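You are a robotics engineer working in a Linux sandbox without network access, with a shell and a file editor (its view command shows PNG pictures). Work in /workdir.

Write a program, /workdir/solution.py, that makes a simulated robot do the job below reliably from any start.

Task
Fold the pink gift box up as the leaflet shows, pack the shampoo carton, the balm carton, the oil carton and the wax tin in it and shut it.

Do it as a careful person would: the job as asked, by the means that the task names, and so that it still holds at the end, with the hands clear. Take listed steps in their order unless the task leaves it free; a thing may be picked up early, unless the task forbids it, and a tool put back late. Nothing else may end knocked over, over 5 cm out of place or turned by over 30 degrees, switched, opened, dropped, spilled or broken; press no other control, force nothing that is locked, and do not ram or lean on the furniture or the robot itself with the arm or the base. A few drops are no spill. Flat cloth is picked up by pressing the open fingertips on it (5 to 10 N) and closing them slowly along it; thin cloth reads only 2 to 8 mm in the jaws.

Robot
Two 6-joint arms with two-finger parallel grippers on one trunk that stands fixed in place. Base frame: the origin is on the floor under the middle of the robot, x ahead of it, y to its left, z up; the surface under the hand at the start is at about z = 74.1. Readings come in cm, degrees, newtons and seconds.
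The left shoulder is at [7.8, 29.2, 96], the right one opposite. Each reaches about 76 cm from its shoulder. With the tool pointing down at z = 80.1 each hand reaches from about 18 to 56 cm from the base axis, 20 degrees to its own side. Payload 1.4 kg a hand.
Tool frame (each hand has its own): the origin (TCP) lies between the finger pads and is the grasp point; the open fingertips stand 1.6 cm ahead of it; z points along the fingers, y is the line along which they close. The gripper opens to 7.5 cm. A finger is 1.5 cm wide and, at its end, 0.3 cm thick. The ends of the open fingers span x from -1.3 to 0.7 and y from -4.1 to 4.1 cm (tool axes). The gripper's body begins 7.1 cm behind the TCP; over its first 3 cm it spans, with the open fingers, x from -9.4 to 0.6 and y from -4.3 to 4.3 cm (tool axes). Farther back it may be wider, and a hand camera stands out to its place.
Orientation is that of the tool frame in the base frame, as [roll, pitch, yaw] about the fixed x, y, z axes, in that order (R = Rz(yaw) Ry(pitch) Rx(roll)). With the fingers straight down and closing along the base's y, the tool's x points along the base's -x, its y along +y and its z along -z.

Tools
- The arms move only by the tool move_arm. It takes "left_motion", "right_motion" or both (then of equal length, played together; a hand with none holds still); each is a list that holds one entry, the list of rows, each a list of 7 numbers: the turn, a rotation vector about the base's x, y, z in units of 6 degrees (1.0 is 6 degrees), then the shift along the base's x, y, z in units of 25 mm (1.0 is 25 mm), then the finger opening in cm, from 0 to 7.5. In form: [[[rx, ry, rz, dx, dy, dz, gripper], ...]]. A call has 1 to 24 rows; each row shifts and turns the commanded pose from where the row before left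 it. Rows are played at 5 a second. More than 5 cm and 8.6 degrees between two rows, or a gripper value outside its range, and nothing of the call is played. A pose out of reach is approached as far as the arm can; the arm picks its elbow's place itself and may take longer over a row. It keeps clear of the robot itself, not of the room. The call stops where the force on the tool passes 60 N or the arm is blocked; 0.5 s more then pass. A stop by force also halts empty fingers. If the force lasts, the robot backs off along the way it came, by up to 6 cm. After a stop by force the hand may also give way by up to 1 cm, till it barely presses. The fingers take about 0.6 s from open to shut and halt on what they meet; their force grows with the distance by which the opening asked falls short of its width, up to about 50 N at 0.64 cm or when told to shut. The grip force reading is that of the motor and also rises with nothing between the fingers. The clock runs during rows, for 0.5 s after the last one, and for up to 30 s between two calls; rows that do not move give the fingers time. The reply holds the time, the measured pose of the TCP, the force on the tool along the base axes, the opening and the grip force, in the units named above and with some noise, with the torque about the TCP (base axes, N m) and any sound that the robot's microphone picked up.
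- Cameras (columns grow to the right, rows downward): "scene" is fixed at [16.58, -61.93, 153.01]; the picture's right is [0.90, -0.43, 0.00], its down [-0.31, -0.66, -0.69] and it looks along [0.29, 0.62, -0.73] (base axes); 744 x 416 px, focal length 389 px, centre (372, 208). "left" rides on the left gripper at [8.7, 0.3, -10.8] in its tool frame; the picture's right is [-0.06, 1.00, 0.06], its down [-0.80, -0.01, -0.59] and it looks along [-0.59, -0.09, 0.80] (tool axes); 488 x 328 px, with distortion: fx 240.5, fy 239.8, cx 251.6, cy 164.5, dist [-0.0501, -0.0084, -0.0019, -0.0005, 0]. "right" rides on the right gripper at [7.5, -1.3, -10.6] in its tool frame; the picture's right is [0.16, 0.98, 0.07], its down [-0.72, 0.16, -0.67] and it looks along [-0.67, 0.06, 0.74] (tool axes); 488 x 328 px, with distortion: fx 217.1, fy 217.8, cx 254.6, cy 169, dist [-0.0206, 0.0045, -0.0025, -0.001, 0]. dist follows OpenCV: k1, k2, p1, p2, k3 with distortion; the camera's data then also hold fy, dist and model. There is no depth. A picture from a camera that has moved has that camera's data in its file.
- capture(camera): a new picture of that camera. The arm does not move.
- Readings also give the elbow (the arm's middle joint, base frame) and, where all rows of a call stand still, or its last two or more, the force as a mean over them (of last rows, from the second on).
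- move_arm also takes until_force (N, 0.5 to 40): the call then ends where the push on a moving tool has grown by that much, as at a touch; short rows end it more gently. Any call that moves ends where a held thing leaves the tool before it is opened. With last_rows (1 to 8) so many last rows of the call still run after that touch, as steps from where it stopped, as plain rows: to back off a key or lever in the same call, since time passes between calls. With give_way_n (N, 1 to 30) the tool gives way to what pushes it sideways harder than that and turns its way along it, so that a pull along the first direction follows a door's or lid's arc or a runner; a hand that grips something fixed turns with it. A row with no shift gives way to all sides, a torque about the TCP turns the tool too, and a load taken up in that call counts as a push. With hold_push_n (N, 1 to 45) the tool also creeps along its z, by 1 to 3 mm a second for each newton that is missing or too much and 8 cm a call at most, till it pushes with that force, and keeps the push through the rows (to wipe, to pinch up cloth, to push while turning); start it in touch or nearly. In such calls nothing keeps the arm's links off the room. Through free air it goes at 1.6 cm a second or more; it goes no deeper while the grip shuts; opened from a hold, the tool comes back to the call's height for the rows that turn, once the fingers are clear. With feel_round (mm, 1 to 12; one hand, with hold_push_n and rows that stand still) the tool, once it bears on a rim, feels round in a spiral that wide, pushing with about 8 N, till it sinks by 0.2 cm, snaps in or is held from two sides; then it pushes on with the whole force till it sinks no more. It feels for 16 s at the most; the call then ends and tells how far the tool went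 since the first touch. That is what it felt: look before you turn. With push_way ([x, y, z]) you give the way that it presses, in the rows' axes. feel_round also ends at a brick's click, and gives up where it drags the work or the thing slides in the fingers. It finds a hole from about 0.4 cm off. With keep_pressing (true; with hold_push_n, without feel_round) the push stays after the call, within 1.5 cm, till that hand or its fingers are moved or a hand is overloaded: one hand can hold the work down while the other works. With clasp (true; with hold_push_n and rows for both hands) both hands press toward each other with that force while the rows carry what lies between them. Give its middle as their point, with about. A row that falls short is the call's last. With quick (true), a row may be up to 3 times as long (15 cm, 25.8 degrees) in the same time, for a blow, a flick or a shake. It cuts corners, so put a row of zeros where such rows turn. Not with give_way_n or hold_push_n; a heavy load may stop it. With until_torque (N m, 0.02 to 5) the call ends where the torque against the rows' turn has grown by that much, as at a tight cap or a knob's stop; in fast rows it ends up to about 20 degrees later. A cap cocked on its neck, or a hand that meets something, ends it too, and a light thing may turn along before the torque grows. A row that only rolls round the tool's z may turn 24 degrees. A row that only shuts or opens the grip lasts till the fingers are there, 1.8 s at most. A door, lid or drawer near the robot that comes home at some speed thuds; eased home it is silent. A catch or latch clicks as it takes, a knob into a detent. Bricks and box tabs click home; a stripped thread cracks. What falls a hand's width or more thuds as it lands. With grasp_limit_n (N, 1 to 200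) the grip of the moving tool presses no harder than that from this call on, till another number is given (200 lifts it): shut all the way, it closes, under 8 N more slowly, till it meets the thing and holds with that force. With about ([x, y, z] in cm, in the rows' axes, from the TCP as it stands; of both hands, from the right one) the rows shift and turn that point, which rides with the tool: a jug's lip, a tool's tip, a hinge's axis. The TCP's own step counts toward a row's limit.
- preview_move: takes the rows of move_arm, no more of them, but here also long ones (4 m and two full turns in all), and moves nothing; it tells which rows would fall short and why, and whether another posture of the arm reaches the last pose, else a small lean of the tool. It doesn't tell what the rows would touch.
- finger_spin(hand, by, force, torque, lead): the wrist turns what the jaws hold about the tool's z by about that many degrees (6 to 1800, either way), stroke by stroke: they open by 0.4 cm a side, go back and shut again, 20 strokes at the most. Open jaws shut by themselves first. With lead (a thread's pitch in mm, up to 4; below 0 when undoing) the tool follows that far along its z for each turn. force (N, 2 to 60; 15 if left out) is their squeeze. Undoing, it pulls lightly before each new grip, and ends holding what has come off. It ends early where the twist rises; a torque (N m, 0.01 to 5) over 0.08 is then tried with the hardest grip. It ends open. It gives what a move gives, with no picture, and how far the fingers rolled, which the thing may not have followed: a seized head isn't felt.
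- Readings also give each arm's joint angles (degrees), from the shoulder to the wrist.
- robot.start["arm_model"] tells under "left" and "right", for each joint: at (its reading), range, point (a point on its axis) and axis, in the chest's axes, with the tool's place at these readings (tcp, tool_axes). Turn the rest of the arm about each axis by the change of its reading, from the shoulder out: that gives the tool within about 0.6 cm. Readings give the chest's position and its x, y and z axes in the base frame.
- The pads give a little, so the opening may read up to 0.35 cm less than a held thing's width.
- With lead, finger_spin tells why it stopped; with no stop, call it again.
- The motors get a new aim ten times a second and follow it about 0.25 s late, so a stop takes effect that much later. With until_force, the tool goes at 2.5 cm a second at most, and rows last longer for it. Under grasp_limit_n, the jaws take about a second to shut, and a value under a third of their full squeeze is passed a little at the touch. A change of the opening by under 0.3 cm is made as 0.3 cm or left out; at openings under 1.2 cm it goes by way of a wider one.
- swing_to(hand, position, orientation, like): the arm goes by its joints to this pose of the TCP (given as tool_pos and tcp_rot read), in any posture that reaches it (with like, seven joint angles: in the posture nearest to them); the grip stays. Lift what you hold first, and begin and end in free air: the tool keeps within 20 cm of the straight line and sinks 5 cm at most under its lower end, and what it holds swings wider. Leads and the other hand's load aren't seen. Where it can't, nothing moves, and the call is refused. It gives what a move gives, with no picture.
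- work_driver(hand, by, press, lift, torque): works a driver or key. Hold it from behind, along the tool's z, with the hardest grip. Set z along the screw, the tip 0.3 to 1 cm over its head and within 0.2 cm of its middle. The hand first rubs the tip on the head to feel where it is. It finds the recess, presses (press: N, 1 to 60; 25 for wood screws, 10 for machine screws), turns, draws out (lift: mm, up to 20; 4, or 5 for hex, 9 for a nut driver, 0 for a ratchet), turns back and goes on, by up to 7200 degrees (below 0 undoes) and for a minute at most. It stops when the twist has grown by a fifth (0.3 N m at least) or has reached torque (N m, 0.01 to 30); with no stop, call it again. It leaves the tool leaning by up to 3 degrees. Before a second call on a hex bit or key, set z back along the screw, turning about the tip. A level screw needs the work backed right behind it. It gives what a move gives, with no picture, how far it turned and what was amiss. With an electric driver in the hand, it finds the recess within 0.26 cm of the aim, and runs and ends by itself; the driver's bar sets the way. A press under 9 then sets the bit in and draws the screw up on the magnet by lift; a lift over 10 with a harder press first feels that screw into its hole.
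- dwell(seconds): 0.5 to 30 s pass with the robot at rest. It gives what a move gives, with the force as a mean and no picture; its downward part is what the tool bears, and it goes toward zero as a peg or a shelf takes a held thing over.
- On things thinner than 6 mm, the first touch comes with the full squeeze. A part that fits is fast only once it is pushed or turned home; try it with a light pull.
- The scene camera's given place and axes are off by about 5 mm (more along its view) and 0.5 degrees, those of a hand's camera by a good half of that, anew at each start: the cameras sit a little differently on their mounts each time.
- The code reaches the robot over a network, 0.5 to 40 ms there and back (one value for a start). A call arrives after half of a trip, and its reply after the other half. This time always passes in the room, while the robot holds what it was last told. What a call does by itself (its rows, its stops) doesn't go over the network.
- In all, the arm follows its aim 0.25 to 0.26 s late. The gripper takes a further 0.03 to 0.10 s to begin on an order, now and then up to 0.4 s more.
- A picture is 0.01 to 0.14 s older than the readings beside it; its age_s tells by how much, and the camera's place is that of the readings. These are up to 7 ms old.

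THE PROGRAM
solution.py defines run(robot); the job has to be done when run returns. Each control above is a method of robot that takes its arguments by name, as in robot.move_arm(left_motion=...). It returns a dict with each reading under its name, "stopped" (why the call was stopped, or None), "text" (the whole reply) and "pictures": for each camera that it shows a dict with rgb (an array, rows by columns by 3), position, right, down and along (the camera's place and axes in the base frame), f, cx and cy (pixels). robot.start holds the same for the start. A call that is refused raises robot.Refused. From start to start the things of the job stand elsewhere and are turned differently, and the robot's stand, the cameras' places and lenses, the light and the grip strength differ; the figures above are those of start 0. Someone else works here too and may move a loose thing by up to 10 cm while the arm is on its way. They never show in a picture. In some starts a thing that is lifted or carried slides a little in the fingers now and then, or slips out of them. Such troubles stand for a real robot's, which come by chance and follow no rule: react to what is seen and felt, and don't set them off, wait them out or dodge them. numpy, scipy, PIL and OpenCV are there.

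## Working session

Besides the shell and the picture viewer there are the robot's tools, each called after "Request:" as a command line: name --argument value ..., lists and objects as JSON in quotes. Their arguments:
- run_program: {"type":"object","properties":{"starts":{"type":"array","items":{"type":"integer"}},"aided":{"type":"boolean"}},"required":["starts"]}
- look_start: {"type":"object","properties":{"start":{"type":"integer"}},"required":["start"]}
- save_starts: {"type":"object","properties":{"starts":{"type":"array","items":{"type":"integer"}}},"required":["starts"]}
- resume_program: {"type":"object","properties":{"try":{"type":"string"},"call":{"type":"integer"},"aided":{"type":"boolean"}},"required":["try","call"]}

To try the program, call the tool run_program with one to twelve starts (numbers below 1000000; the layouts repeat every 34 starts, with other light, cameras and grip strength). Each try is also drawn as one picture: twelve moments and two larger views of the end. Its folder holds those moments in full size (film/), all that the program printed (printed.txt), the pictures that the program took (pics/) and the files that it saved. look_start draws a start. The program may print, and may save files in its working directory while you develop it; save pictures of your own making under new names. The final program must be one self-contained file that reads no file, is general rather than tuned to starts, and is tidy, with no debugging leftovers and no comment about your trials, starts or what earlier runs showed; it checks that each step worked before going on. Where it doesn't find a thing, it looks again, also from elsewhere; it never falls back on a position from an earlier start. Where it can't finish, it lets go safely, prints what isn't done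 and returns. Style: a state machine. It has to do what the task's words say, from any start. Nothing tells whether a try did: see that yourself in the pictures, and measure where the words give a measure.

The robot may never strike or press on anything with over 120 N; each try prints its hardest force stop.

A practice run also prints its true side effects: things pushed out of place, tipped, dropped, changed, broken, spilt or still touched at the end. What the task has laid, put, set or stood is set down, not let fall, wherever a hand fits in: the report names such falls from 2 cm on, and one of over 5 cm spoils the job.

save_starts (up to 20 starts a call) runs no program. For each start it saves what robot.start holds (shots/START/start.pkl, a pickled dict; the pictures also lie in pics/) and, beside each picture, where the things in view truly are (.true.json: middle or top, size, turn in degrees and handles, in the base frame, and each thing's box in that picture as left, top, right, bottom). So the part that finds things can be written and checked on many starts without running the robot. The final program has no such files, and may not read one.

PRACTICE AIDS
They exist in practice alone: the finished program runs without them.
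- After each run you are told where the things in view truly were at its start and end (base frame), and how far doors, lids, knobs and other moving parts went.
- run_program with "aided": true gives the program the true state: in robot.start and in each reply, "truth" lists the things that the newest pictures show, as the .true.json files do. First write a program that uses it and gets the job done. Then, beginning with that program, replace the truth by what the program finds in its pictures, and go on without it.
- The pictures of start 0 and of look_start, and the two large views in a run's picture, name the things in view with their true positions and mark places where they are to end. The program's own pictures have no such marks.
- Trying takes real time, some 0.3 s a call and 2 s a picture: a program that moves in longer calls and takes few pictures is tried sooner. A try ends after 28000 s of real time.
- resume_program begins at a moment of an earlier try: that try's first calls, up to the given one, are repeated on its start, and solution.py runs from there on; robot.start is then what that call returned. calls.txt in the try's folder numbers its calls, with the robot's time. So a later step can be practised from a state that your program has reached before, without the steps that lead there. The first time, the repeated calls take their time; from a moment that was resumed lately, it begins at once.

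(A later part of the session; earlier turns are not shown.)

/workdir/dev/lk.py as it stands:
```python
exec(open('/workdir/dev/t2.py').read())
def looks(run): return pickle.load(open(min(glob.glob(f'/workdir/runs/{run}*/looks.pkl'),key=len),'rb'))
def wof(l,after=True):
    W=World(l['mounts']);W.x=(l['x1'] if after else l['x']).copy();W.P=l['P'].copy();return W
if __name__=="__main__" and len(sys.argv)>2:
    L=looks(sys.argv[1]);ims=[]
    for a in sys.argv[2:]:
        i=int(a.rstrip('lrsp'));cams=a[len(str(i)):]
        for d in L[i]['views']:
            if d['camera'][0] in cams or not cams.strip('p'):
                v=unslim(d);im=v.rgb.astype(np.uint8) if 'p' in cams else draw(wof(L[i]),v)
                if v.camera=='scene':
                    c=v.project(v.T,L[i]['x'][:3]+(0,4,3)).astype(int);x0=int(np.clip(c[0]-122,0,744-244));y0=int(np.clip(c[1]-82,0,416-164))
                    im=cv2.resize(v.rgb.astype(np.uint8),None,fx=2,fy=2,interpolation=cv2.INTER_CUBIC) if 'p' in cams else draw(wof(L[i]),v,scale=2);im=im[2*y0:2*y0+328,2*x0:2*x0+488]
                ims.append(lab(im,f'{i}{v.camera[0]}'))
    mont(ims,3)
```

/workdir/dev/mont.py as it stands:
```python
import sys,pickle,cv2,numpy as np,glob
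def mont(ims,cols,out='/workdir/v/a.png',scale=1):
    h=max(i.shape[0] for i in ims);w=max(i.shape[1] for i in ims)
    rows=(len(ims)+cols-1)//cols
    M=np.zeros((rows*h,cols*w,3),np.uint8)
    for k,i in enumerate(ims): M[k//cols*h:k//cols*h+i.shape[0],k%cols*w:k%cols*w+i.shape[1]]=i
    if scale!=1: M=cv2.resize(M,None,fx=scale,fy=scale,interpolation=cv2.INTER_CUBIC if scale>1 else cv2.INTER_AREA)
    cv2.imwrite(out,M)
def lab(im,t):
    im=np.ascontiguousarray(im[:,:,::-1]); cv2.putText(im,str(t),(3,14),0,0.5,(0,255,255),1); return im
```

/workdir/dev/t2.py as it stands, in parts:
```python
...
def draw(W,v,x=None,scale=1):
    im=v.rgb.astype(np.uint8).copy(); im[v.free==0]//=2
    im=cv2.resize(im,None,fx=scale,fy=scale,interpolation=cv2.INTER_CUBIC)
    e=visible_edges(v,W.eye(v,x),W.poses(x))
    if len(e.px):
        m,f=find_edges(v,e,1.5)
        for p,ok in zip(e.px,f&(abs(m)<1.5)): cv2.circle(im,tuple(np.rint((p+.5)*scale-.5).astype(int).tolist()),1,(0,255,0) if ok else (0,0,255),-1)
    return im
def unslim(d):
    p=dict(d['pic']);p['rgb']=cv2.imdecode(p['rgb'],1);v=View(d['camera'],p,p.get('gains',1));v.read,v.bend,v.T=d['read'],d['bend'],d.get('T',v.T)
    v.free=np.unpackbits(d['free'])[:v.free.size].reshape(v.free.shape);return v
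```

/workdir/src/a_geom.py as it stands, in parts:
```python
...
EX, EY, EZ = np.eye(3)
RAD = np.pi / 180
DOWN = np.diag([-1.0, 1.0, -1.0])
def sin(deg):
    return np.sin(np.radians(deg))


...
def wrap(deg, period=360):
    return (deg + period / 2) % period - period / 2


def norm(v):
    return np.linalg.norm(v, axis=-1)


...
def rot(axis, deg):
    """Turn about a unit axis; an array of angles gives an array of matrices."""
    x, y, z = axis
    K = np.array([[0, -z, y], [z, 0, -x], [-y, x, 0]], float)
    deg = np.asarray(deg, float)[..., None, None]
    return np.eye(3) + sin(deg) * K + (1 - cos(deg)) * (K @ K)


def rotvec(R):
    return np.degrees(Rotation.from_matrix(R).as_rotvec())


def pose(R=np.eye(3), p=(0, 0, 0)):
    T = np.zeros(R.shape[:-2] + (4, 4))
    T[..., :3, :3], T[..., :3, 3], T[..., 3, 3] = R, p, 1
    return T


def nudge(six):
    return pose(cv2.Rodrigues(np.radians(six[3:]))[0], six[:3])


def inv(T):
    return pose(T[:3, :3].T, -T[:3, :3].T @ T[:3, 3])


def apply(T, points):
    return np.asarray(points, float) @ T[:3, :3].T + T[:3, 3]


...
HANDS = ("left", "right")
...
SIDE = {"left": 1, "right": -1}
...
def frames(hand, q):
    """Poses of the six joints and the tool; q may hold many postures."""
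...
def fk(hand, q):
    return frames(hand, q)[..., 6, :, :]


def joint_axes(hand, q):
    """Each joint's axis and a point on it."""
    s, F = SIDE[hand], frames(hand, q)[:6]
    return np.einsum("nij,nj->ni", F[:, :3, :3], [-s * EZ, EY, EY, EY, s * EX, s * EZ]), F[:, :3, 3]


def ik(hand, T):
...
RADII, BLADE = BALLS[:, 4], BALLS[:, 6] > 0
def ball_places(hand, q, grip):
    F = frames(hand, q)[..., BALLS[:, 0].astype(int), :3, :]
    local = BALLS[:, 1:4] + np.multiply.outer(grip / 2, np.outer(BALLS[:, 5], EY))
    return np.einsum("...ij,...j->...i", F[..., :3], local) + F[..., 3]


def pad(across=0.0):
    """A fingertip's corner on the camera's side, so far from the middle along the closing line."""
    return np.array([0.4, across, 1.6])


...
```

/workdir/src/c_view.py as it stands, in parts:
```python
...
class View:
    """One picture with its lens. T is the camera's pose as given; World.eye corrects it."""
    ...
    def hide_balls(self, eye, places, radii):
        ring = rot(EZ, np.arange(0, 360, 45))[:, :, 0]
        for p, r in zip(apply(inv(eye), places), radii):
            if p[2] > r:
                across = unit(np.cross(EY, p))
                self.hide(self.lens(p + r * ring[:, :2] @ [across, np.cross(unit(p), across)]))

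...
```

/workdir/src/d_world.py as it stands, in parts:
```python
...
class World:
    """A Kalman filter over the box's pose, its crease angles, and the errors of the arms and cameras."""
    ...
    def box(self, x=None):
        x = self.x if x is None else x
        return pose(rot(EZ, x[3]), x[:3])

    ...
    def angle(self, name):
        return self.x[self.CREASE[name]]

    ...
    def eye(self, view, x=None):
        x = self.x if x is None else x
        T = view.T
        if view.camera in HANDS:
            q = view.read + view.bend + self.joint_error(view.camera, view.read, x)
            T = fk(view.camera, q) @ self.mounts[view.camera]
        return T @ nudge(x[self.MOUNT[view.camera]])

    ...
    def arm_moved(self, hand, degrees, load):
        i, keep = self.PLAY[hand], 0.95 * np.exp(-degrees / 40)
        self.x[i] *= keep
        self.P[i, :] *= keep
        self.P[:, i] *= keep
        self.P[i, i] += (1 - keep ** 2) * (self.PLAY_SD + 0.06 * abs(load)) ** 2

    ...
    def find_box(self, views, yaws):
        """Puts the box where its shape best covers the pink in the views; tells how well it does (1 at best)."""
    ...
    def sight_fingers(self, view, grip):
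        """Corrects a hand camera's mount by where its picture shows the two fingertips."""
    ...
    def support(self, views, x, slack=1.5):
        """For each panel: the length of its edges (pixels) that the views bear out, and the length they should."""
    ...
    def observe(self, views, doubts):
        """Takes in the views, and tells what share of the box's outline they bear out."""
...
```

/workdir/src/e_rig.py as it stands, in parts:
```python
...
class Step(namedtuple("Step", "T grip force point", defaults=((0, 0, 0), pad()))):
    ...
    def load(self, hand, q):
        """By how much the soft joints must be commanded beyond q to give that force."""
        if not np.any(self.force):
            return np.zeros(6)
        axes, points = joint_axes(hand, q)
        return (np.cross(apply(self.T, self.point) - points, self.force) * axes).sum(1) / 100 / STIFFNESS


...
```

View /workdir/v/a.png

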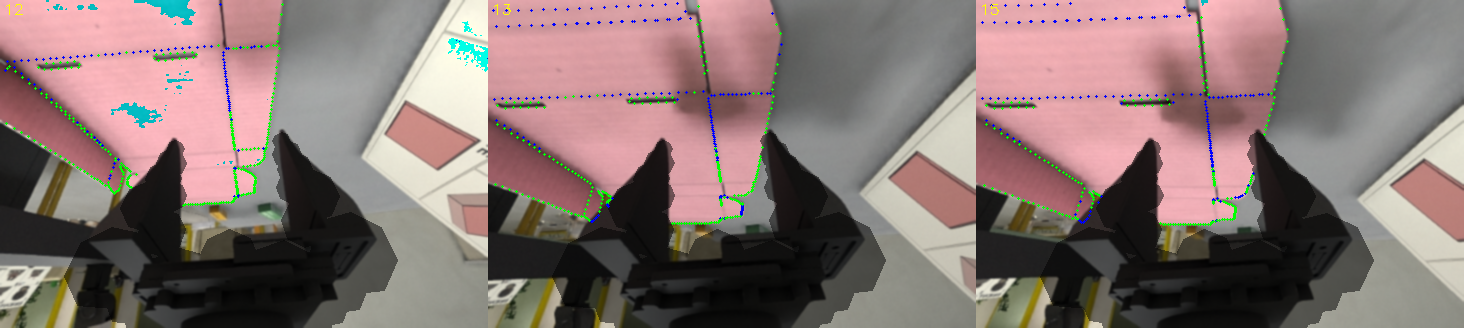

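```bash
cd /workdir && for r in runs/082_start* runs/079_start*; do echo -n "$r "; sed 's/  */ /g; s/\[ /[/g; s/ \]/]/g' $r/full.txt | grep -E "look#(0|12|24|50) " | sed 's/ c[0-9]* [lrs]* / /; s/\].*/]/' | tr '\n' ' '; echo; done; ls runs/082_start22/ runs/082_start22/pics | head -50 | tr '\n' ' '; cat dev/t2.py | head -40; sed -n 1,60p src/c_view.py | grep -n "def \|class "
```

```text
runs/082_start0  look#0 0.70 [-1.7 0.3 0.1 0.9]  look#12 0.55 [-1.5 0.3 0.3 1.1]  look#24 0.37 [-1.6 0.2 0.4 1.1]  look#50 0.56 [-1.1 0.6 0.3 1.2] 
runs/082_start1  look#0 0.79 [-0.4 0.1 -0.1 -0.3]  look#12 0.70 [-0.5 0. -0.1 -0.8]  look#24 0.61 [-0.4 -0.1 -0.2 -0.3]  look#50 0.60 [-0.3 -0.2 -0.2 -0.1] 
runs/082_start10  look#0 0.71 [0.4 -0.4 -0.1 -0.5]  look#12 0.72 [0.5 -0.2 -0.3 -0.5]  look#24 0.60 [0.7 -0.1 -0.5 0.1]  look#50 0.70 [0.5 0.1 -0.2 -0.1] 
runs/082_start16  look#0 0.82 [0.2 0. -0.2 -0.5]  look#12 0.67 [-0. 0. -0.4 -0.]  look#24 0.56 [0.3 0.3 -0.4 0.2]  look#50 0.53 [0.4 0.2 -0.4 0.5] 
runs/082_start19  look#0 0.73 [-0.4 -0.7 -0. -1.6]  look#12 0.69 [-0.5 -0.9 -0.1 -1.7]  look#24 0.45 [-0.3 -0.8 -0.4 -0.6]  look#50 0.25 [-0.6 -0.5 -0.2 -1.] 
runs/082_start22  look#0 0.79 [-1.5 1.1 -0.1 2.5]  look#12 0.76 [-1.7 1.2 0.2 2.7]  look#24 0.37 [-1.7 1. 0.4 2.5]  look#50 0.62 [-1. 0.9 0.4 361.9] 
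runs/082_start6  look#0 0.73 [0.1 0.8 -0.2 1.3]  look#12 0.63 [-0.1 0.9 -0.1 1.2]  look#24 0.61 [-0.1 0.9 -0.1 1.]  look#50 0.48 [-0.3 0.9 -0.1 1.9] 
runs/082_start9  look#0 0.85 [-0.7 0.5 -0. 1.]  look#12 0.64 [-0.8 0.6 -0.3 1.2]  look#24 0.62 [-0.4 0.8 -0.2 0.6]  look#50 0.59 [-0.5 0.6 -0.2 1.] 
runs/079_start0  look#0 0.91 [-1.6 0.3 0. 0.8]  look#12 0.86 [-1.7 0.2 0.4 1.1]  look#24 0.87 [-1.9 0.5 0.4 0.6]  look#50 0.87 [-1.5 0.6 0.3 1.] 
runs/079_start1  look#0 0.85 [-0.5 0.1 -0.2 -0.3]  look#12 0.71 [-0.5 -0. -0. 0.1] 
runs/079_start10  look#0 0.88 [0.3 -0.3 -0.1 -0.4]  look#12 0.81 [0.4 -0.5 -0.1 -0.3]  look#24 0.90 [0.3 -0.3 -0.2 0.1]  look#50 0.80 [0.3 -0.3 -0.1 -0.1] 
runs/079_start11  look#0 0.91 [-0. -0.7 -0.1 -0.9]  look#12 0.89 [-0.1 -0.8 -0.2 -0.8]  look#24 0.92 [-0.1 -0.7 -0.2 -1.2]  look#50 0.92 [-0. -0.6 -0.1 -1.] 
runs/079_start12  look#0 0.93 [-0.6 -0.3 0. -0.2]  look#12 0.86 [-0.7 -0.4 0.2 -0.9]  look#24 0.79 [-0.5 -0.4 0.3 -0.4]  look#50 0.83 [-0.6 -0.5 0.1 -1.] 
runs/079_start4  look#0 0.94 [-0.7 0.2 -0.4 0.5]  look#12 0.87 [-0.6 0.4 -0. -0.]  look#24 0.85 [-0.4 0.2 0. 0.6]  look#50 0.90 [-0.7 0.5 0.1 0.9] 
runs/079_start8  look#0 0.90 [-1.4 -0.5 -0.2 -0.8]  look#12 0.63 [-1.2 -0.3 -0. -1.1]  look#24 0.85 [-1.1 -0.3 -0. -0.2]  look#50 0.87 [-1.2 -0.3 0. -1.] 
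runs/079_start9  look#0 0.94 [-0.7 0.5 -0.1 1.2]  look#12 0.75 [-0.8 0.6 0.1 1.1]  look#24 0.89 [-0.6 0.9 0.2 1.3]  look#50 0.89 [-0.6 0.8 0.2 1.9] 
runs/082_start22/: calls.txt ck_fold_ears.pkl ck_fold_side.pkl ck_survey.pkl film film.png full.txt looks.pkl out.txt pics printed.txt solution.py  runs/082_start22/pics: 000_left.json 000_left.png 000_right.json 000_right.png 000_scene.json 000_scene.png 001_left.json 001_left.png 002_right.json 002_right.png 003_scene.json 003_scene.png 007_left.json 007_left.png 009_left.json 009_left.png 012_left.json 012_left.png 016_right.json 016_right.png 018_right.json 018_right.png 021_right.json 021_right.png 023_left.json 023_left.png 024_right.json 024_right.png 025_scene.json 025_scene.png 026_left.json 026_left.png 027_right.json 027_right.png 028_scene.json import sys,json,pickle,glob,time,os
sys.path.insert(0,'/workdir/dev')
from mont import mont,lab
for _f in sorted(glob.glob('/workdir/src/[a-z]_*.py')): exec(compile(open(_f).read(),_f,'exec'))
np.set_printoptions(precision=2,suppress=True,linewidth=200)
def shot(i):
    s=pickle.load(open(f'/workdir/shots/{i}/start.pkl','rb'));T={}
    for c in ['scene','left','right']:
        for t in json.load(open(f'/workdir/shots/{i}/pics/000_{c}.true.json'))['things']: T[t['name'].replace('pink gift box ','')]=t
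    return s,T
def rpose(r,h): return pose(Rotation.from_euler("xyz", r[h + "_tcp_rot"], degrees=True).as_matrix(), r[h + "_tool_pos"])
def draw(W,v,x=None,scale=1):
    im=v.rgb.astype(np.uint8).copy(); im[v.free==0]//=2
    im=cv2.resize(im,None,fx=scale,fy=scale,interpolation=cv2.INTER_CUBIC)
    e=visible_edges(v,W.eye(v,x),W.poses(x))
    if len(e.px):
        m,f=find_edges(v,e,1.5)
        for p,ok in zip(e.px,f&(abs(m)<1.5)): cv2.circle(im,tuple(np.rint((p+.5)*scale-.5).astype(int).tolist()),1,(0,255,0) if ok else (0,0,255),-1)
    return im
def unslim(d):
    p=dict(d['pic']);p['rgb']=cv2.imdecode(p['rgb'],1);v=View(d['camera'],p,p.get('gains',1));v.read,v.bend,v.T=d['read'],d['bend'],d.get('T',v.T)
    v.free=np.unpackbits(d['free'])[:v.free.size].reshape(v.free.shape);return v
12:def sample(image, px):
17:class View:
20:    def __init__(self, camera, picture, gains=1):
35:    def lens(self, P):
47:    def project(self, eye, points):
50:    def rays(self, eye, px):
55:    def on_plane(self, eye, px, z):
60:    def tinted(self, tint):
```

```bash
cd /workdir && cat > dev/q2.py <<'E'
exec(open('/workdir/dev/lk.py').read().split('if __name__')[0])
from multiprocessing import Pool
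def one(run):
    L=looks(run);out=[]
    for n,l in enumerate(L):
        if len(l['views'])!=1 or l['doubts']: continue
        W=wof(l);v=unslim(l['views'][0]);h=v.camera
        if W.angle('back')>5 or W.angle('front')>80: continue
        x0=W.x.copy();hit,due=W.support([v],x0);m0=hit.sum()/due.sum()
        for k in range(2):
            i=W.MOUNT[h];W.P[i,i]+=np.array([.6,.6,.6,1,1,1])**2
            m=W.observe([v],{})
        M=inv(W.mounts[h]@nudge(x0[i]))
        p0=apply(inv(W.box(x0))@W.eye(v,x0)@M,pad());p1=apply(inv(W.box())@W.eye(v)@M,pad())
        out.append((n,m0,m,*(W.box()[:3,:3]@(p1-p0))))
    return np.array(out)
runs=sys.argv[1:]
for r,o in zip(runs,Pool(2).map(one,runs)):
    d=norm(o[:,3:]);print(r,len(o),'median %.2f'%np.median(d),'gain %.2f'%np.median(o[:,2]-o[:,1]),*['#%d %.2f>%.2f[%.1f %.1f %.1f]'%tuple(a) for a in o[d>0.45][:6]])
E
time OMP_NUM_THREADS=1 python3 dev/q2.py 082_start{0,1,6,9,10,16,19,22} 079_start{4,8,11,12}
```

```text
082_start0 14 median 0.20 gain 0.01 #51 0.45>0.35[0.1 -0.1 -0.5]
082_start1 21 median 0.03 gain -0.00
082_start6 100 median 0.07 gain 0.01 #93 0.39>0.42[0.1 -0.4 0.2]
082_start9 28 median 0.19 gain 0.01 #93 0.51>0.54[0.2 -0.5 -0.1] #97 0.51>0.55[0.2 -0.5 -0.2] #107 0.51>0.53[0.3 -0.7 -0.2] #115 0.51>0.54[0.2 -0.4 -0.1] #125 0.51>0.52[0.2 -0.6 -0.2]
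082_start10 12 median 0.19 gain 0.02
082_start16 11 median 0.12 gain 0.01
082_start19 14 median 0.12 gain 0.01 #50 0.25>0.41[0.1 0.4 -0.4]
082_start22 32 median 0.29 gain 0.08 #13 0.32>0.52[-0.8 0.3 0.3] #15 0.26>0.53[-1.4 -0.1 -0.3] #17 0.26>0.51[-1.4 -0.0 -0.2] #19 0.26>0.54[-1.4 -0.0 -0.2] #21 0.26>0.51[-1.4 -0.0 -0.3] #23 0.26>0.53[-1.5 -0.1 -0.3]
079_start4 12 median 0.09 gain 0.01
079_start8 12 median 0.14 gain 0.02
079_start11 12 median 0.08 gain 0.01
079_start12 12 median 0.11 gain 0.01
real	0m14.023s
user	0m25.560s
sys	0m1.273s
```

```bash
cd /workdir && cat > dev/q3.py <<'E'
exec(open('/workdir/dev/lk.py').read().split('if __name__')[0])
run=sys.argv[1];L=looks(run)
# free camera fits against the true box pose -> true camera poses; then joint errors per view
rows={'left':[],'right':[]}
for n,l in enumerate(L[:int(sys.argv[2])]):
    for d in l['views'][-3:]:
        h=d['camera']
        if h=='scene': continue
        if rows[h] and abs(rows[h][-1][1]-d['read']).max()<15: continue
        W=wof(l);v=unslim(d)
        if norm(v.T[:3,3]-W.x[:3])>36: continue
        i=W.MOUNT[h];m0=W.x[i].copy()
        for k in range(3):
            W.P[i,i]+=np.array([1,1,1,2,2,2])**2;m=W.observe([v],{})
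        b=l['box'];B=pose(rot(EZ,b['yaw']),(*b['centre'][:2],b['foot_top_z'][0]))
        T=B@inv(W.box())@W.eye(v)@inv(W.mounts[h]@nudge(m0))
        rows[h].append((n,v.read,ik(h,T)-v.read-v.bend,m))
for h in rows:
    print(h,'filter',L[1]['x1'][World.OFFSET[h]],L[-1]['x1'][World.OFFSET[h]])
    for n,q,e,m in rows[h][:14]: print(n,q.round().astype(int),e.round(1),round(m,2))
E
OMP_NUM_THREADS=1 python3 dev/q3.py 082_start22 100
```

```text
left filter [-2.47  0.09  1.8   4.52  0.75  4.54] [-2.77  0.02  0.14  6.98  1.13  6.09]
2 [ 44  26 109  41  92 -59] [-3.4  3.  -3.   6.8  1.2  1.2] 0.65
3 [ 46  30 117  24  94 -57] [-3.7  2.8 -2.7  6.9  0.8  0.7] 0.6
4 [ 39  48  85  65  79 -68] [-2.8  3.8 -5.4  8.8  2.2  2.3] 0.58
4 [ 46  30 115  31  92 -58] [-3.5  2.8 -2.8  6.9  1.   1.3] 0.61
5 [ 38  50  81  67  80 -68] [-2.5  4.3 -6.5  9.5  2.1  2.4] 0.65
5 [ 45  31 112  32  92 -59] [-3.4  2.9 -3.2  7.3  1.   1.3] 0.65
6 [ 38  51  79  67  79 -68] [-2.6  4.6 -7.  10.   2.1  2. ] 0.71
6 [ 45  31 112  31  92 -59] [-3.4  2.8 -3.2  7.3  1.1  1.3] 0.65
7 [ 38  51  78  68  79 -68] [-2.6  4.7 -7.3 10.1  2.2  2.1] 0.69
7 [ 44  32 111  32  91 -60] [-3.3  2.8 -3.2  7.3  1.3  1.4] 0.65
8 [ 37  52  78  68  80 -69] [-2.4  4.3 -6.5  9.4  2.1  2.4] 0.64
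8 [ 44  32 110  32  91 -59] [-3.3  2.7 -3.   7.4  1.3  1.4] 0.67
9 [ 37  54  73  70  80 -70] [-2.4  4.4 -6.9  9.7  2.2  2.4] 0.66
9 [ 44  32 111  32  91 -60] [-3.3  2.9 -3.4  7.8  1.3  1.3] 0.68
right filter [ 1.53 -0.8   1.8  -1.98 -0.25  4.05] [ 2.06 -0.7   0.4  -1.01  0.23  4.07]
42 [36 45 59 77 90 33] [ 0.2 -0.5  1.7 -1.9  0.3  5.3] 0.69
62 [32 44 78 56 90 -6] [ 0.5 -0.7  1.7 -1.8  0.8  5.5] 0.65
67 [ 38   5 145  -4  69 -59] [ 0.3 -1.1  0.8 -0.3  0.4  4.1] 0.69
70 [ 34  19 128  15  60 -58] [ 0.3 -0.8  1.  -0.9  0.4  4.2] 0.68
72 [ 38   6 144  -4  70 -59] [ 0.2 -1.   1.  -0.8  0.4  4.2] 0.68
73 [ 35  21 125  15  60 -57] [ 0.6 -0.7  1.1 -1.2  0.6  4.5] 0.68
75 [26 38 89 54 93 77] [ 0.1 -0.8  2.  -2.1  0.7  5.8] 0.7
82 [ 22  67  40  72  54 -58] [ 0.2 -3.6  7.3 -5.4  0.6  5.4] 0.71
84 [ 23  56  60  61  54 -57] [ 0.1 -2.4  4.6 -4.   0.6  5.5] 0.69
85 [ 23  48  79  33  59 -58] [ 0.1 -2.2  3.8 -3.4  1.   5.5] 0.7
87 [ 22  68  36  74  54 -58] [ 0.2 -4.1  8.5 -6.1  0.5  5.5] 0.66
88 [ 25  46  83  31  60 -56] [ 0.1 -1.7  3.2 -3.   0.8  5.4] 0.64
92 [ 39  28 111  11  74 -27] [ 0.5 -0.3  1.1 -1.5  1.3  4.5] 0.7
95 [32 40 68 74 90 30] [ 0.4 -1.2  2.5 -2.4  0.6  6. ] 0.75
```

```bash
cd /workdir && cat runs/082_start22/pics/007_left.json | tr -d ' \n' | cut -c1-400; echo; sed -n 17,34p src/c_view.py; cat > dev/sv.py <<'E'
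exec(open('/workdir/dev/lk.py').read().split('if __name__')[0])
from multiprocessing import Pool
def survey_views(run):
    L=looks(run);d=min(glob.glob(f'/workdir/runs/{run}*/pics'),key=len);W=World(L[0]['mounts']);out=[]
    ref={v['camera']:v for v in L[0]['views']}
    for k,f in enumerate(sorted(glob.glob(d+'/*.json'))[3:12]):
        j=json.load(open(f));c=f[:-5].split('_')[-1];p=dict(ref[c]['pic'])
        for key in ('position','right','down','along'): p[key]=j[key]
        p['rgb']=cv2.imread(f[:-4]+'png')[...,::-1].copy();v=View(c,p,p.get('gains',1))
        if c in HANDS:
            v.read=ik(c,v.T@inv(W.mounts[c]));v.bend=np.array([0,0,0.05,0,0,0.]);v.grip=7.5 if k<3 else 3.0
            v.hide_balls(v.T,ball_places(c,v.read,v.grip),RADII+0.1)
        out.append(v)
    for v in out[:3]:
        for u in out[:2]:
            if u is not v:
                v.hide_balls(v.T,ball_places(u.camera,u.read,7.5),RADII+0.7)
                if v.camera=='scene':
                    base,_,elbow=frames(u.camera,u.read)[:3,:3,3];v.hide_balls(v.T,np.vstack([np.linspace(base,elbow,7),base-6*EZ]),[5]*8)
    return L,out
def berr(W,l):
    b=l['box'];return np.r_[W.x[:2]-b['centre'][:2],W.x[2]-b['foot_top_z'][0],wrap(W.x[3]-b['yaw'])].round(1)
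if __name__=='__main__':
    L,V=survey_views(sys.argv[1]);W=World(L[0]['mounts']);P0=W.P.copy()
    W.find_box(V[:3],np.arange(-180,180,4));ims=[]
    for p in range(3):
        if p: W.P=P0.copy()
        ms=[W.observe(V[:3],{})]
        if p==0: ims+=[draw(W,v) for v in V[:2]];print(berr(W,L[0]),W.x[18:24],W.x[24:30])
        for v in V[3:]:
            W.arm_moved(v.camera,80,np.zeros(6));W.sight_fingers(v,3.0);ms.append(W.observe([v],{}))
            if p==0 and len(ims)<3: ims.append(draw(W,v))
        print(np.round(ms,2),berr(W,L[0]),W.x[18:24],W.x[24:30],W.x[54:])
    mont(ims,3)
E
OMP_NUM_THREADS=1 python3 dev/sv.py 082_start22
```

```text
{"position":[31.56,14.58,99.09],"right":[0.7531,0.6557,0.0523],"down":[0.4186,-0.5391,0.7308],"along":[0.5075,-0.5285,-0.6805],"f":203.3,"cx":237.6,"cy":160.6,"fy":203.7,"dist":[-0.0309,0.0163,-0.0003,-0.0011,0],"model":"radial","age_s":0.017}

class View:
    """One picture with its lens. T is the camera's pose as given; World.eye corrects it."""

    def __init__(self, camera, picture, gains=1):
        self.camera = camera
        self.rgb = cv2.GaussianBlur(np.float32(np.asarray(picture["rgb"], float) * gains), (0, 0), 0.7)
        self.size = np.array(self.rgb.shape[1::-1])
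        u, _, vt = np.linalg.svd(np.column_stack([picture["right"], picture["down"], picture["along"]]))
        self.T = pose(u @ vt, picture["position"])
        self.f = np.array([picture["f"], picture.get("fy") or picture["f"]], float)
        self.centre = np.array([picture["cx"], picture["cy"]], float) - 0.5
        self.dist = np.zeros(5) if picture.get("dist") is None else np.asarray(picture["dist"], float)
        red, green, blue = cv2.split(self.rgb)
        self.pink = red - green - np.maximum(0, green - blue)
        self.bright = self.rgb.max(2)
        self.free = np.ones(self.pink.shape, np.uint8)
        self.read = self.bend = None

[-0.4  0.   0.2  1. ] [-1.46  2.15 -0.6   4.11  0.68  3.76] [ 0.82 -0.51  0.99 -1.22 -0.14  4.65]
[0.84 0.71 0.57 0.69 0.79 0.6  0.75] [-1.   0.7 -0.1  1.5] [-2.56  1.28 -0.14  5.27  0.82  3.46] [ 1.04 -1.22  2.21 -2.1  -0.05  4.6 ] [ 0.5   0.16  0.25 -0.45 -0.01 -0.72]
[0.84 0.71 0.58 0.68 0.78 0.6  0.77] [-1.   0.9 -0.2  1.8] [-2.84  1.16  0.38  4.92  0.83  3.68] [ 1.41 -1.02  2.24 -2.46 -0.05  4.57] [ 0.83  0.18  0.16 -0.6  -0.22 -1.18]
[0.84 0.71 0.58 0.69 0.78 0.6  0.77] [-1.1  1.1 -0.2  2.1] [-3.04  1.    0.69  4.83  0.86  3.97] [ 1.55 -0.82  1.85 -2.32 -0.07  4.36] [ 1.13  0.18  0.01 -0.68 -0.42 -1.52]
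```

View /workdir/v/a.png

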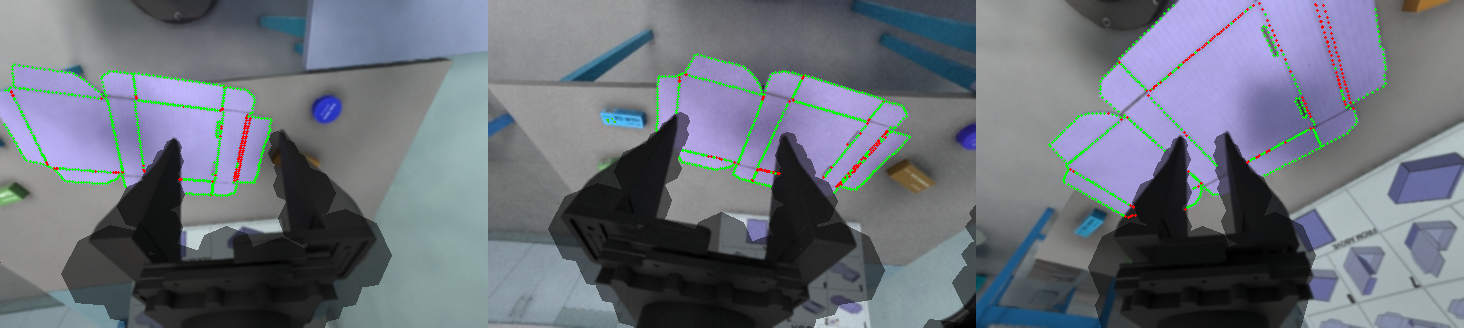

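```bash
cd /workdir && cat > dev/cal1.py <<'E'
exec(open('/workdir/dev/sv.py').read().split('\nif __name__')[0])
def one(run):
    L,V=survey_views(run);rows={'left':[],'right':[]}
    items=[(L[0],v,-1) for v in V if v.camera!='scene']+[(l,d,n) for n,l in enumerate(L) for d in l['views'] if d['camera']!='scene']
    for l,d,n in items:
        h=d['camera'] if n>=0 else d.camera;q=d['read'] if n>=0 else d.read
        if any(abs(r['q']-q).max()<9 for r in rows[h]) or not l['box'] or l['box']['tilt']>0: continue
        v=unslim(d) if n>=0 else d;W=wof(l)
        if norm(v.T[:3,3]-W.x[:3])>45 or abs(v.bend).max()>0.3 or W.angle('back')>5: continue
        i=W.MOUNT[h]
        for k in range(3):
            W.P=np.eye(60)*1e-6;W.P[4:18,4:18]=np.diag([4. if abs(a)>3 else 1e-6 for a in W.x[4:18]]);W.P[i,i]=np.array([.7,.7,.7,1.5,1.5,1.5])**2;m=W.observe([v],{})
        b=l['box'];B=pose(rot(EZ,b['yaw']),(*b['centre'][:2],L[0]['box']['foot_top_z'][0]))
        rows[h].append(dict(n=n,q=v.read,bend=v.bend,cam=inv(W.box())@W.eye(v),B=B,P=W.P[np.ix_(i,i)],m=m,mount=W.mounts[h]))
    return rows
runs=sys.argv[1:]
R=dict(zip(runs,Pool(2).map(one,runs)));pickle.dump(R,open('v/cal.pkl','wb'));print({k:[len(x) for x in r.values()] for k,r in R.items()})
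E
OMP_NUM_THREADS=1 python3 dev/cal1.py 082_start{0,1,6,9,10,16,19,22} 079_start{4,8,11,12}
cat > dev/cal2.py <<'E'
exec(open('/workdir/dev/t2.py').read())
R=pickle.load(open('/workdir/v/cal.pkl','rb'))
def six(T): return np.r_[T[:3,3],rotvec(T[:3,:3])]
def parts(h,r):
    q=r['q']+r['bend'];q[3]-=0.9*sin(q[1]+q[2]+q[3]-180);q=q+r.get('off',0)
    E=fk(h,q)@r['mount'];y=six(inv(E)@r['B']@r['cam']);ax,pt=joint_axes(h,q);Rt=E[:3,:3].T
    def tw(a,p): return np.r_[Rt@np.cross(a,E[:3,3]-p)*RAD,Rt@a]
    def sh(a): return np.r_[Rt@a,0,0,0]
    J=np.array([tw(a,p) for a,p in zip(ax,pt)]).T;F=frames(h,q)
    tcp=apply(F[6],(-4.4,0,-10));g=np.array([np.cross(tcp-p,-EZ)@a for a,p in zip(ax,pt)])
    X=dict(off=J*[1,1.3,1.8,2.8,2.2,2.5],mount=np.diag([.25,.25,.4,.3,.3,.3]),
      box=np.array([0.05*sh(EX),0.05*sh(EY),0.05*sh(EZ),0.3*tw(EZ,r['B'][:3,3])]).T,
      scale=J*(q-[30,40,90,50,90,0])*0.015,
      grav=J*g/[1,40,25,8,8,8]*0.8,
      links=np.array([0.4*sh(F[1][:3,2]),0.4*sh(F[2][:3,0]),0.4*sh(F[3][:3,2])]).T,
      base=np.array([0.5*sh(a) for a in (EX,EY,EZ)]+[0.7*tw(a,pt[0]) for a in (EX,EY)]).T,
      mount2=np.diag([.8,.8,.8,1,1,1]),
      tilt=np.array([0.6*tw(F[1][:3,0],pt[1]),0.6*tw(F[1][:3,2],pt[1]),0.6*tw(F[2][:3,0],pt[2]),0.6*tw(F[2][:3,2],pt[2]),0.6*tw(F[3][:3,2],pt[4]),0.6*tw(F[4][:3,1],pt[4])]).T)
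    C=r['P']*2+J@np.diag((0.6*World.PLAY_SD)**2)@J.T+X['box']@X['box'].T
    return y,X,C
def ev(h,rows,keys):
    ps=[parts(h,r) for r in rows];Ws=[np.linalg.inv(np.linalg.cholesky(C)) for _,_,C in ps]
    A=np.vstack([w@np.hstack([X[k] for k in keys]) for w,(_,X,_) in zip(Ws,ps)]);b=np.concatenate([w@y for w,(y,_,_) in zip(Ws,ps)]);w=np.ones(len(b))
    for _ in range(6):
        H=A.T@(A*w[:,None])+np.eye(A.shape[1]);x=np.linalg.solve(H,A.T@(w*b));e=((b-A@x)**2).reshape(-1,6).sum(1);w=np.repeat(1/(1+e/20),6)
    return 20*np.log(1+e/20).sum()+x@x+np.linalg.slogdet(H)[1],x,np.median(e)
if __name__=='__main__':
  base=['off','mount','box'];ex=['scale','grav','links','base','mount2','tilt'];print(ex);tot=0
  for run,rr in R.items():
    for h,rows in rr.items():
        if len(rows)<8: continue
        c,x,e=ev(h,rows,base);d=np.array([c-ev(h,rows,base+[k])[0] for k in ex]);tot+=d
        print(run[9:],h[0],len(rows),'e%.1f'%e,d.round().astype(int),(x[:6]*[1,1.3,1.8,2.8,2.2,2.5]).round(1))
  print(tot)
E
python3 dev/cal2.py
```

```text
multiprocessing.pool.RemoteTraceback: 
"""
Traceback (most recent call last):
  File "/workdir/dev/cal1.py", line 7, in one
    if any(abs(r['q']-q).max()<9 for r in rows[h]) or not l['box'] or l['box']['tilt']>0: continue
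                                          ~~~~^^^
KeyError: 'pinned'
"""

The above exception was the direct cause of the following exception:

Traceback (most recent call last):
  File "/workdir/dev/cal1.py", line 17, in <module>
    R=dict(zip(runs,Pool(2).map(one,runs)));pickle.dump(R,open('v/cal.pkl','wb'));print({k:[len(x) for x in r.values()] for k,r in R.items()})
                    ~~~~~~~~~~~^^^^^^^^^^
KeyError: 'pinned'
Traceback (most recent call last):
  File "/workdir/dev/cal2.py", line 2, in <module>
    R=pickle.load(open('/workdir/v/cal.pkl','rb'))
                  ~~~~^^^^^^^^^^^^^^^^^^^^^^^^^^^
FileNotFoundError: [Errno 2] No such file or directory: '/workdir/v/cal.pkl'
```

```bash
cd /workdir && sed -i "s/if d\['camera'\]!='scene'\]/if d['camera'] in HANDS]/" dev/cal1.py && OMP_NUM_THREADS=1 python3 dev/cal1.py 082_start{0,1,6,9,10,16,19,22} 079_start{4,8,11,12} && python3 dev/cal2.py
```

```text
{'082_start0': [44, 20], '082_start1': [5, 19], '082_start6': [16, 11], '082_start9': [9, 25], '082_start10': [32, 32], '082_start16': [29, 33], '082_start19': [13, 28], '082_start22': [34, 13], '079_start4': [24, 34], '079_start8': [29, 31], '079_start11': [27, 22], '079_start12': [21, 26]}
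['scale', 'grav', 'links', 'base', 'mount2', 'tilt']
0 l 44 e15.5 [191  33  87 435  -9  -4] [-1.   1.8 -2.9  5.7  0.  -1.2]
0 r 20 e3.2 [-7 -2 -5  0 -8 -5] [ 0.4  0.3 -0.6  0.6  1.8 -1.6]
1 r 19 e2.9 [-4 -3  6  4 -7 -4] [-0.8  0.4 -0.8  1.4 -0.   4.5]
6 l 16 e4.1 [-4 -4  4 15 -9  0] [-0.2  1.5 -1.9  2.3  0.9  1.7]
6 r 11 e4.4 [ 2 -1 27 29  0 -2] [ 0.8 -1.7  2.4 -3.7  0.4 -2.4]
9 l 9 e3.3 [-1 -1  6 14 -6 -5] [-0.4  1.9 -3.   4.3  1.1 -0.5]
9 r 25 e5.4 [ 1  0 -3 29 -8 -3] [-0.3  0.2 -0.5  1.   0.4  1. ]
10 l 32 e2.9 [ -3  -2   9  16 -10  -9] [-0.3 -0.2  0.7 -1.4 -1.2 -2.4]
10 r 32 e3.3 [  0   1   7   3 -10  -6] [ 0.8 -0.6  1.  -1.8  1.6  0.9]
16 l 29 e5.9 [12 24  3 37 -9  4] [-0.3 -0.3  0.7 -1.4 -0.4  1. ]
16 r 33 e2.8 [-8 -5  5 -2 -8 -6] [-1.1 -0.4  0.6 -0.3 -1.7  3.3]
19 l 13 e3.9 [-8 -3 -1  4 -6 -1] [ 0.3 -0.7  1.1 -1.8  0.1 -2.6]
19 r 28 e13.3 [ 77  -2  12 180 -10  23] [-0.8  0.9 -1.6  2.8 -0.9 -2.9]
22 l 34 e24.2 [202  49  91 308   5  14] [-1.8  2.  -4.   8.7  1.3  5.1]
22 r 13 e2.6 [ 1 -1  7 11 -2 -1] [ 0.  -0.8  1.4 -1.8  0.5  4.2]
4 l 24 e5.8 [ 5 -5  2 55 -7 -5] [-0.7  1.1 -0.9  2.2  0.9  0.4]
4 r 34 e5.0 [ 9 -7 -5 28 -7 -9] [-0.8  0.3 -0.7  1.3 -1.1 -0.3]
8 l 29 e4.0 [-7 -3 -5 13 -7 -8] [-0.7  0.5 -0.5  1.  -0.9 -2.1]
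8 r 31 e7.8 [ 99   1   9 152  -3  -6] [-0.5  1.6 -3.3  5.3  0.2  2.3]
11 l 27 e4.1 [19 18 25 32 -9 -1] [-0.1 -0.7  1.2 -2.1 -0.4  1.6]
11 r 22 e2.5 [-10  -5  -6   4 -10  -6] [-1.1  0.3 -0.7  1.8 -0.1  3. ]
12 l 21 e2.2 [-5 -2  3 -6 -6 -9] [ 0.   0.1  0.2 -0.8 -0.3 -1.2]
12 r 26 e7.2 [50  3  5 76 -3 -2] [-0.5  0.2 -1.1  2.5 -0.2  0.6]
[ 613.09   84.4   282.97 1438.65 -151.03  -47.57]
```

```bash
cd /workdir && cat > dev/cal3.py <<'E'
s=open('/workdir/dev/cal2.py').read().split("if __name__")[0]
s=s.replace("      mount2=","      bs=np.array([0.3*sh(a) for a in (EX,EY,EZ)]).T,bt=np.array([1.2*tw(a,pt[0]) for a in (EX,EY)]).T,\n      mount2=")
exec(s)
base=['off','mount','box','bt'];ex=['bs','scale','grav','links','mount2','tilt'];print(ex);tot=0;XS=[]
for run,rr in R.items():
    for h,rows in rr.items():
        if len(rows)<8: continue
        c,x,e=ev(h,rows,base);d=np.array([c-ev(h,rows,base+[k])[0] for k in ex]);tot+=d
        c,x2,_=ev(h,rows,base+['bs','grav','links'])
        XS.append(np.r_[x[:6]*[1,1.3,1.8,2.8,2.2,2.5],x[15:]*1.2,x2[17:20]*.3,x2[20:26]*.8,x2[26:]*.4])
        print(run[9:],h[0],len(rows),'e%.1f'%e,d.round().astype(int),XS[-1][:11].round(1))
print(tot);print(np.mean(XS,0));print(np.std(XS,0));print(np.corrcoef(np.array(XS)[:,:8].T))
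E
python3 dev/cal3.py
```

```text
['bs', 'scale', 'grav', 'links', 'mount2', 'tilt']
0 l 44 e11.4 [336 140  36  90 -10  -7] [-1.   3.9 -2.9  5.5  0.4 -1.1 -4.4 -1.1 -1.7 -0.2  1.9]
0 r 20 e3.1 [-3 -9 -4 -4 -9 -5] [ 0.5  1.  -0.6  0.5  1.5 -1.5 -0.1 -0.2 -0.8 -0.1  0.1]
1 r 19 e3.0 [ 5 -5 -4  5 -7 -6] [-0.8  0.7 -0.7  1.3 -0.3  4.6  2.4 -0.1 -0.4 -0.   0.4]
6 l 16 e3.8 [13 -6 -4  5 -9 -1] [-0.2  2.3 -1.9  2.2  0.6  1.8 -2.6 -0.2 -0.9 -0.2  0.5]
6 r 11 e3.4 [25  4  0 29  0 -2] [ 0.8 -1.6  2.5 -3.7 -0.1 -2.4 -1.8 -0.3 -0.4 -0.1 -0.5]
9 l 9 e3.0 [12 -1 -1  6 -6 -3] [-0.4  1.4 -3.   4.4  0.8 -0.4 -2.5  0.5  0.3  0.   0.5]
9 r 25 e3.6 [ 2 -8  0 -7 -8 -9] [-0.3  1.4 -0.4  0.8 -0.   1.2 -0.5 -0.1 -1.3 -0.3  0.3]
10 l 32 e2.6 [ 11  -1   0   8 -10  -8] [-0.2  0.6  0.6 -1.4 -1.4 -2.4  1.8 -0.1 -0.8 -0.2 -0.2]
10 r 32 e3.0 [  5   0   2   5 -10  -8] [ 0.8 -0.5  1.  -1.8  1.4  1.  -0.9 -0.2 -0.3 -0.1 -0.2]
16 l 29 e3.8 [  2   7  12   5 -10  -4] [-0.3  0.2  0.9 -1.5 -1.5  1.2  0.1  0.6 -1.  -0.3 -0. ]
16 r 33 e2.7 [ 3 -6 -3  4 -8 -5] [-1.1 -0.1  0.6 -0.3 -1.5  3.3  1.5  0.3 -0.2 -0.1  0.2]
19 l 13 e3.9 [ 4 -4  0  5 -6 -3] [ 0.3 -0.5  1.2 -1.9 -0.3 -2.4  1.6  0.2 -0.5 -0.2 -0.2]
19 r 28 e8.2 [ 91  46   5  21 -10   4] [-0.7  2.4 -1.3  2.4 -1.  -2.6  1.7  0.2 -1.8 -0.3  0.9]
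22 l 34 e24.4 [250 185  45 103   6  15] [-1.7  3.5 -3.9  8.5  1.2  5.2 -7.9 -0.3 -1.4 -0.2  2.2]
22 r 13 e2.4 [10  4  3 11 -3 -3] [-0.  -0.4  1.4 -1.8 -0.2  4.3 -2.3 -0.4 -0.6 -0.3 -0.2]
4 l 24 e3.9 [24  2 -4  0 -9 -9] [-0.6  2.4 -1.   2.3  0.3  0.5 -3.  -0.2 -1.4 -0.3  0.8]
4 r 34 e3.2 [14  2 -1 -5 -7 -7] [-0.7  1.3 -0.6  1.2 -0.9 -0.2  1.4  0.5 -0.8 -0.2  0.4]
8 l 29 e3.1 [  2  -7  -5  -7  -8 -11] [-0.6  1.2 -0.5  0.9 -1.3 -2.  -0.3  0.1 -0.8 -0.1  0.5]
8 r 31 e8.3 [105  73  -2   7  -5  -4] [-0.5  3.2 -3.2  5.   0.2  2.2  2.8  0.3 -1.5 -0.2  1.4]
11 l 27 e4.1 [30 16 14 25 -9 -4] [-0.1 -0.9  1.2 -2.1 -0.7  1.7  1.4  0.4 -0.  -0.1 -0.4]
11 r 22 e2.6 [  4  -9  -5  -6 -10  -7] [-1.   0.5 -0.8  1.8 -0.4  3.   2.2 -0.2 -0.3 -0.1  0.6]
12 l 21 e2.3 [-1 -4 -1  3 -6 -8] [ 0.   0.3  0.2 -0.8 -0.4 -1.2  0.6 -0.1 -0.2 -0.1  0.1]
12 r 26 e4.5 [25 23  1 -2 -5 -2] [-0.5  1.9 -0.9  2.  -0.3  0.7  1.9  0.1 -1.6 -0.3  0.7]
[ 969.41  442.39   84.15  298.97 -158.07  -96.58]
[-0.37  1.05 -0.53  1.02 -0.17  0.62 -0.29 -0.01 -0.82 -0.18  0.42  0.   -0.18  0.    0.35  0.01  0.02  0.36 -0.   -0.15 -0.12  0.08]
[0.59 1.41 1.62 2.83 0.86 2.33 2.54 0.37 0.56 0.1  0.67 0.13 0.41 0.   0.28 0.21 0.17 0.36 0.   0.21 0.18 0.21]
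[[ 1.   -0.63  0.65 -0.73  0.2  -0.46  0.19  0.03]
 [-0.63  1.   -0.92  0.91  0.3   0.09 -0.37 -0.27]
 [ 0.65 -0.92  1.   -0.98 -0.42 -0.22  0.38  0.14]
 [-0.73  0.91 -0.98  1.    0.4   0.29 -0.45 -0.2 ]
 [ 0.2   0.3  -0.42  0.4   1.    0.17 -0.56 -0.44]
 [-0.46  0.09 -0.22  0.29  0.17  1.   -0.18 -0.04]
 [ 0.19 -0.37  0.38 -0.45 -0.56 -0.18  1.    0.51]
 [ 0.03 -0.27  0.14 -0.2  -0.44 -0.04  0.51  1.  ]]
```

```bash
cd /workdir && cat > dev/cal3.py <<'E'
s=open('/workdir/dev/cal2.py').read().split("if __name__")[0]
s=s.replace("      mount2=","      bz=np.array([1.5*sh(EZ)]).T,bxy=np.array([0.3*sh(a) for a in (EX,EY)]).T,bt=np.array([0.4*tw(a,pt[0]) for a in (EX,EY)]).T,\n      mount2=")
exec(s)
base=['off','mount','box','bz'];ex=['bxy','bt','scale','grav','links','mount2','tilt'];print(ex);tot=0;XS=[]
for run,rr in R.items():
    for h,rows in rr.items():
        if len(rows)<8: continue
        c,x,e=ev(h,rows,base);off=x[:6]*[1,1.3,1.8,2.8,2.2,2.5];bz=x[15]*1.5
        for r in rows: r['off']=off
        c,x,e=ev(h,rows,base);off=off+x[:6]*[1,1.3,1.8,2.8,2.2,2.5];bz=x[15]*1.5
        d=np.array([c-ev(h,rows,base+[k])[0] for k in ex]);tot+=d
        c,x2,_=ev(h,rows,base+['bxy','bt','grav','links'])
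        XS.append(np.r_[off,bz,x2[16:18]*.3,x2[18:20]*.4,x2[20:26]*.8,x2[26:]*.4])
        q=ik(h,pose(DOWN,(40,12*SIDE[h],78)))
        print(run[9:],h[0],len(rows),'e%.1f'%e,d.round().astype(int),XS[-1][:7].round(1),(fk(h,q+off)-fk(h,q))[:3,3].round(1))
XS=np.array(XS);print(tot);print(np.mean(XS,0));print(np.std(XS,0));u,sv,vt=np.linalg.svd(XS[:,:7],full_matrices=False);print(sv/np.sqrt(len(XS)));print(vt*(sv/np.sqrt(len(XS)))[:,None])
E
python3 dev/cal3.py
```

```text
['bxy', 'bt', 'scale', 'grav', 'links', 'mount2', 'tilt']
0 l 44 e12.7 [348  61 159  11  50 -10  -8] [-1.   1.  -3.5  6.9  0.1 -1.2 -4.7] [-0.6  1.1  1. ]
0 r 20 e3.0 [ 0  5 -6 -1 -3 -8 -5] [ 0.4  0.4 -0.7  0.6  1.8 -1.6 -0.1] [ 0.2 -0.3 -0. ]
1 r 19 e2.4 [  1   0  -9  -4  -1 -10  -5] [-0.8  1.  -0.5  0.5 -0.1  4.5  2.9] [ 0.  -0.2 -0.4]
6 l 16 e3.8 [12  1 -3 -3  2 -9 -1] [-0.2  1.8 -2.   2.1  0.8  1.8 -3.4] [-0.   0.3 -0.4]
6 r 11 e4.3 [18  0  3  1 22 -2 -3] [ 0.8 -2.3  2.4 -3.3  0.3 -2.4 -2.5] [0.3 0.5 0.5]
9 l 9 e2.7 [ 5 -1  0  0  0 -7 -4] [-0.5  2.8 -2.7  3.3  1.1 -0.7 -2.4] [-0.2  0.9 -0.7]
9 r 25 e5.1 [ 9 22 -2 -4 -6 -9 -4] [-0.3  0.5 -0.4  0.6  0.4  1.  -1.1] [-0.  -0.3 -0.2]
10 l 32 e3.0 [  6   7   2   1  10 -10  -9] [-0.3 -0.3  0.7 -1.4 -1.2 -2.4  2.2] [ 0.1 -0.1 -0.1]
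10 r 32 e3.4 [  3   0  -1   0   5 -10  -7] [ 0.8 -0.4  1.1 -2.   1.7  0.9 -1.1] [ 0.2  0.2 -0.2]
16 l 29 e5.8 [ 0 34 14 25  4 -9  4] [-0.3 -0.2  0.8 -1.5 -0.4  1.   0.4] [ 0.2 -0.1 -0.2]
16 r 33 e2.7 [ 1 -1 -5 -3  6 -8 -5] [-1.1 -0.5  0.6 -0.2 -1.7  3.3  1.9] [ 0.  -0.   0.2]
19 l 13 e4.1 [ 3  1 -8 -2 -1 -5 -1] [ 0.3 -0.7  1.3 -2.   0.1 -2.6  2.2] [ 0.1 -0.  -0.1]
19 r 28 e13.0 [114  79  77  -1  13 -10  22] [-0.8  1.1 -1.5  2.5 -0.8 -2.9  1.9] [-0.2 -0.7 -0. ]
22 l 34 e19.8 [196  29 171  22  52  -3   8] [ -1.7   1.3  -4.9  10.2   0.9   5.3 -10. ] [-0.8  1.5  1.5]
22 r 13 e2.6 [ 6  1  4 -1  8 -1  0] [ 0.  -0.8  1.5 -2.   0.5  4.3 -2.7] [ 0.1  0.2 -0.1]
4 l 24 e6.2 [28 25  5 -3  2 -7 -5] [-0.7  1.3 -0.8  2.   0.9  0.4 -3.8] [-0.3  0.9 -0.4]
4 r 34 e4.8 [25 15 13 -7 -4 -7 -9] [-0.7  0.2 -0.7  1.5 -1.1 -0.3  1.6] [-0.1 -0.3  0.2]
8 l 29 e3.8 [ 7 13 -7 -4 -5 -7 -8] [-0.7  0.7 -0.4  0.7 -0.9 -2.2 -0.6] [-0.1  0.5 -0.3]
8 r 31 e8.0 [121  33 102   2   8  -2  -6] [-0.5  1.8 -3.5  5.2  0.1  2.4  4.1] [-0.3 -0.4  0.3]
11 l 27 e3.8 [ 25   2  17  15  21 -10  -2] [-0.1 -0.5  1.4 -2.5 -0.3  1.7  1.4] [ 0.3 -0.3 -0.3]
11 r 22 e2.4 [  5   0  -9  -5  -4 -10  -6] [-1.1  0.4 -0.7  1.8 -0.1  3.   2.9] [-0.  -0.5  0.1]
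12 l 21 e2.3 [-1 -2 -5 -2  4 -6 -9] [ 0.   0.1  0.2 -0.9 -0.3 -1.2  0.7] [ 0.1 -0.1 -0.2]
12 r 26 e6.7 [47 40 46  3  2  0 -2] [-0.6  0.8 -1.   1.8 -0.2  0.5  2.7] [-0.2 -0.4 -0. ]
[ 976.44  363.91  557.37   39.84  185.43 -160.35  -64.78]
[-0.4   0.41 -0.57  1.05  0.07  0.54 -0.33 -0.02  0.43  0.01 -0.   -1.02  0.    0.3  -0.    0.01  0.29  0.   -0.15 -0.16  0.09]
[0.6  1.05 1.77 3.12 0.87 2.41 3.16 0.07 0.65 0.19 0.24 0.62 0.   0.37 0.26 0.17 0.33 0.   0.2  0.17 0.22]
[4.44 2.62 2.29 0.89 0.59 0.28 0.09]
[[ 0.49 -0.78  1.68 -3.09 -0.31 -1.07  2.3 ]
 [ 0.34 -0.49  0.65 -0.94  0.36 -0.55 -2.18]
 [ 0.07  0.23 -0.42  0.57 -0.06 -2.16  0.12]
 [ 0.27  0.42 -0.18 -0.18  0.68  0.03  0.08]
 [-0.21  0.44 -0.03 -0.2  -0.24 -0.   -0.09]
 [-0.21 -0.    0.13  0.04  0.13 -0.02  0.01]
 [ 0.04  0.03  0.06  0.03 -0.01  0.    0.  ]]
```

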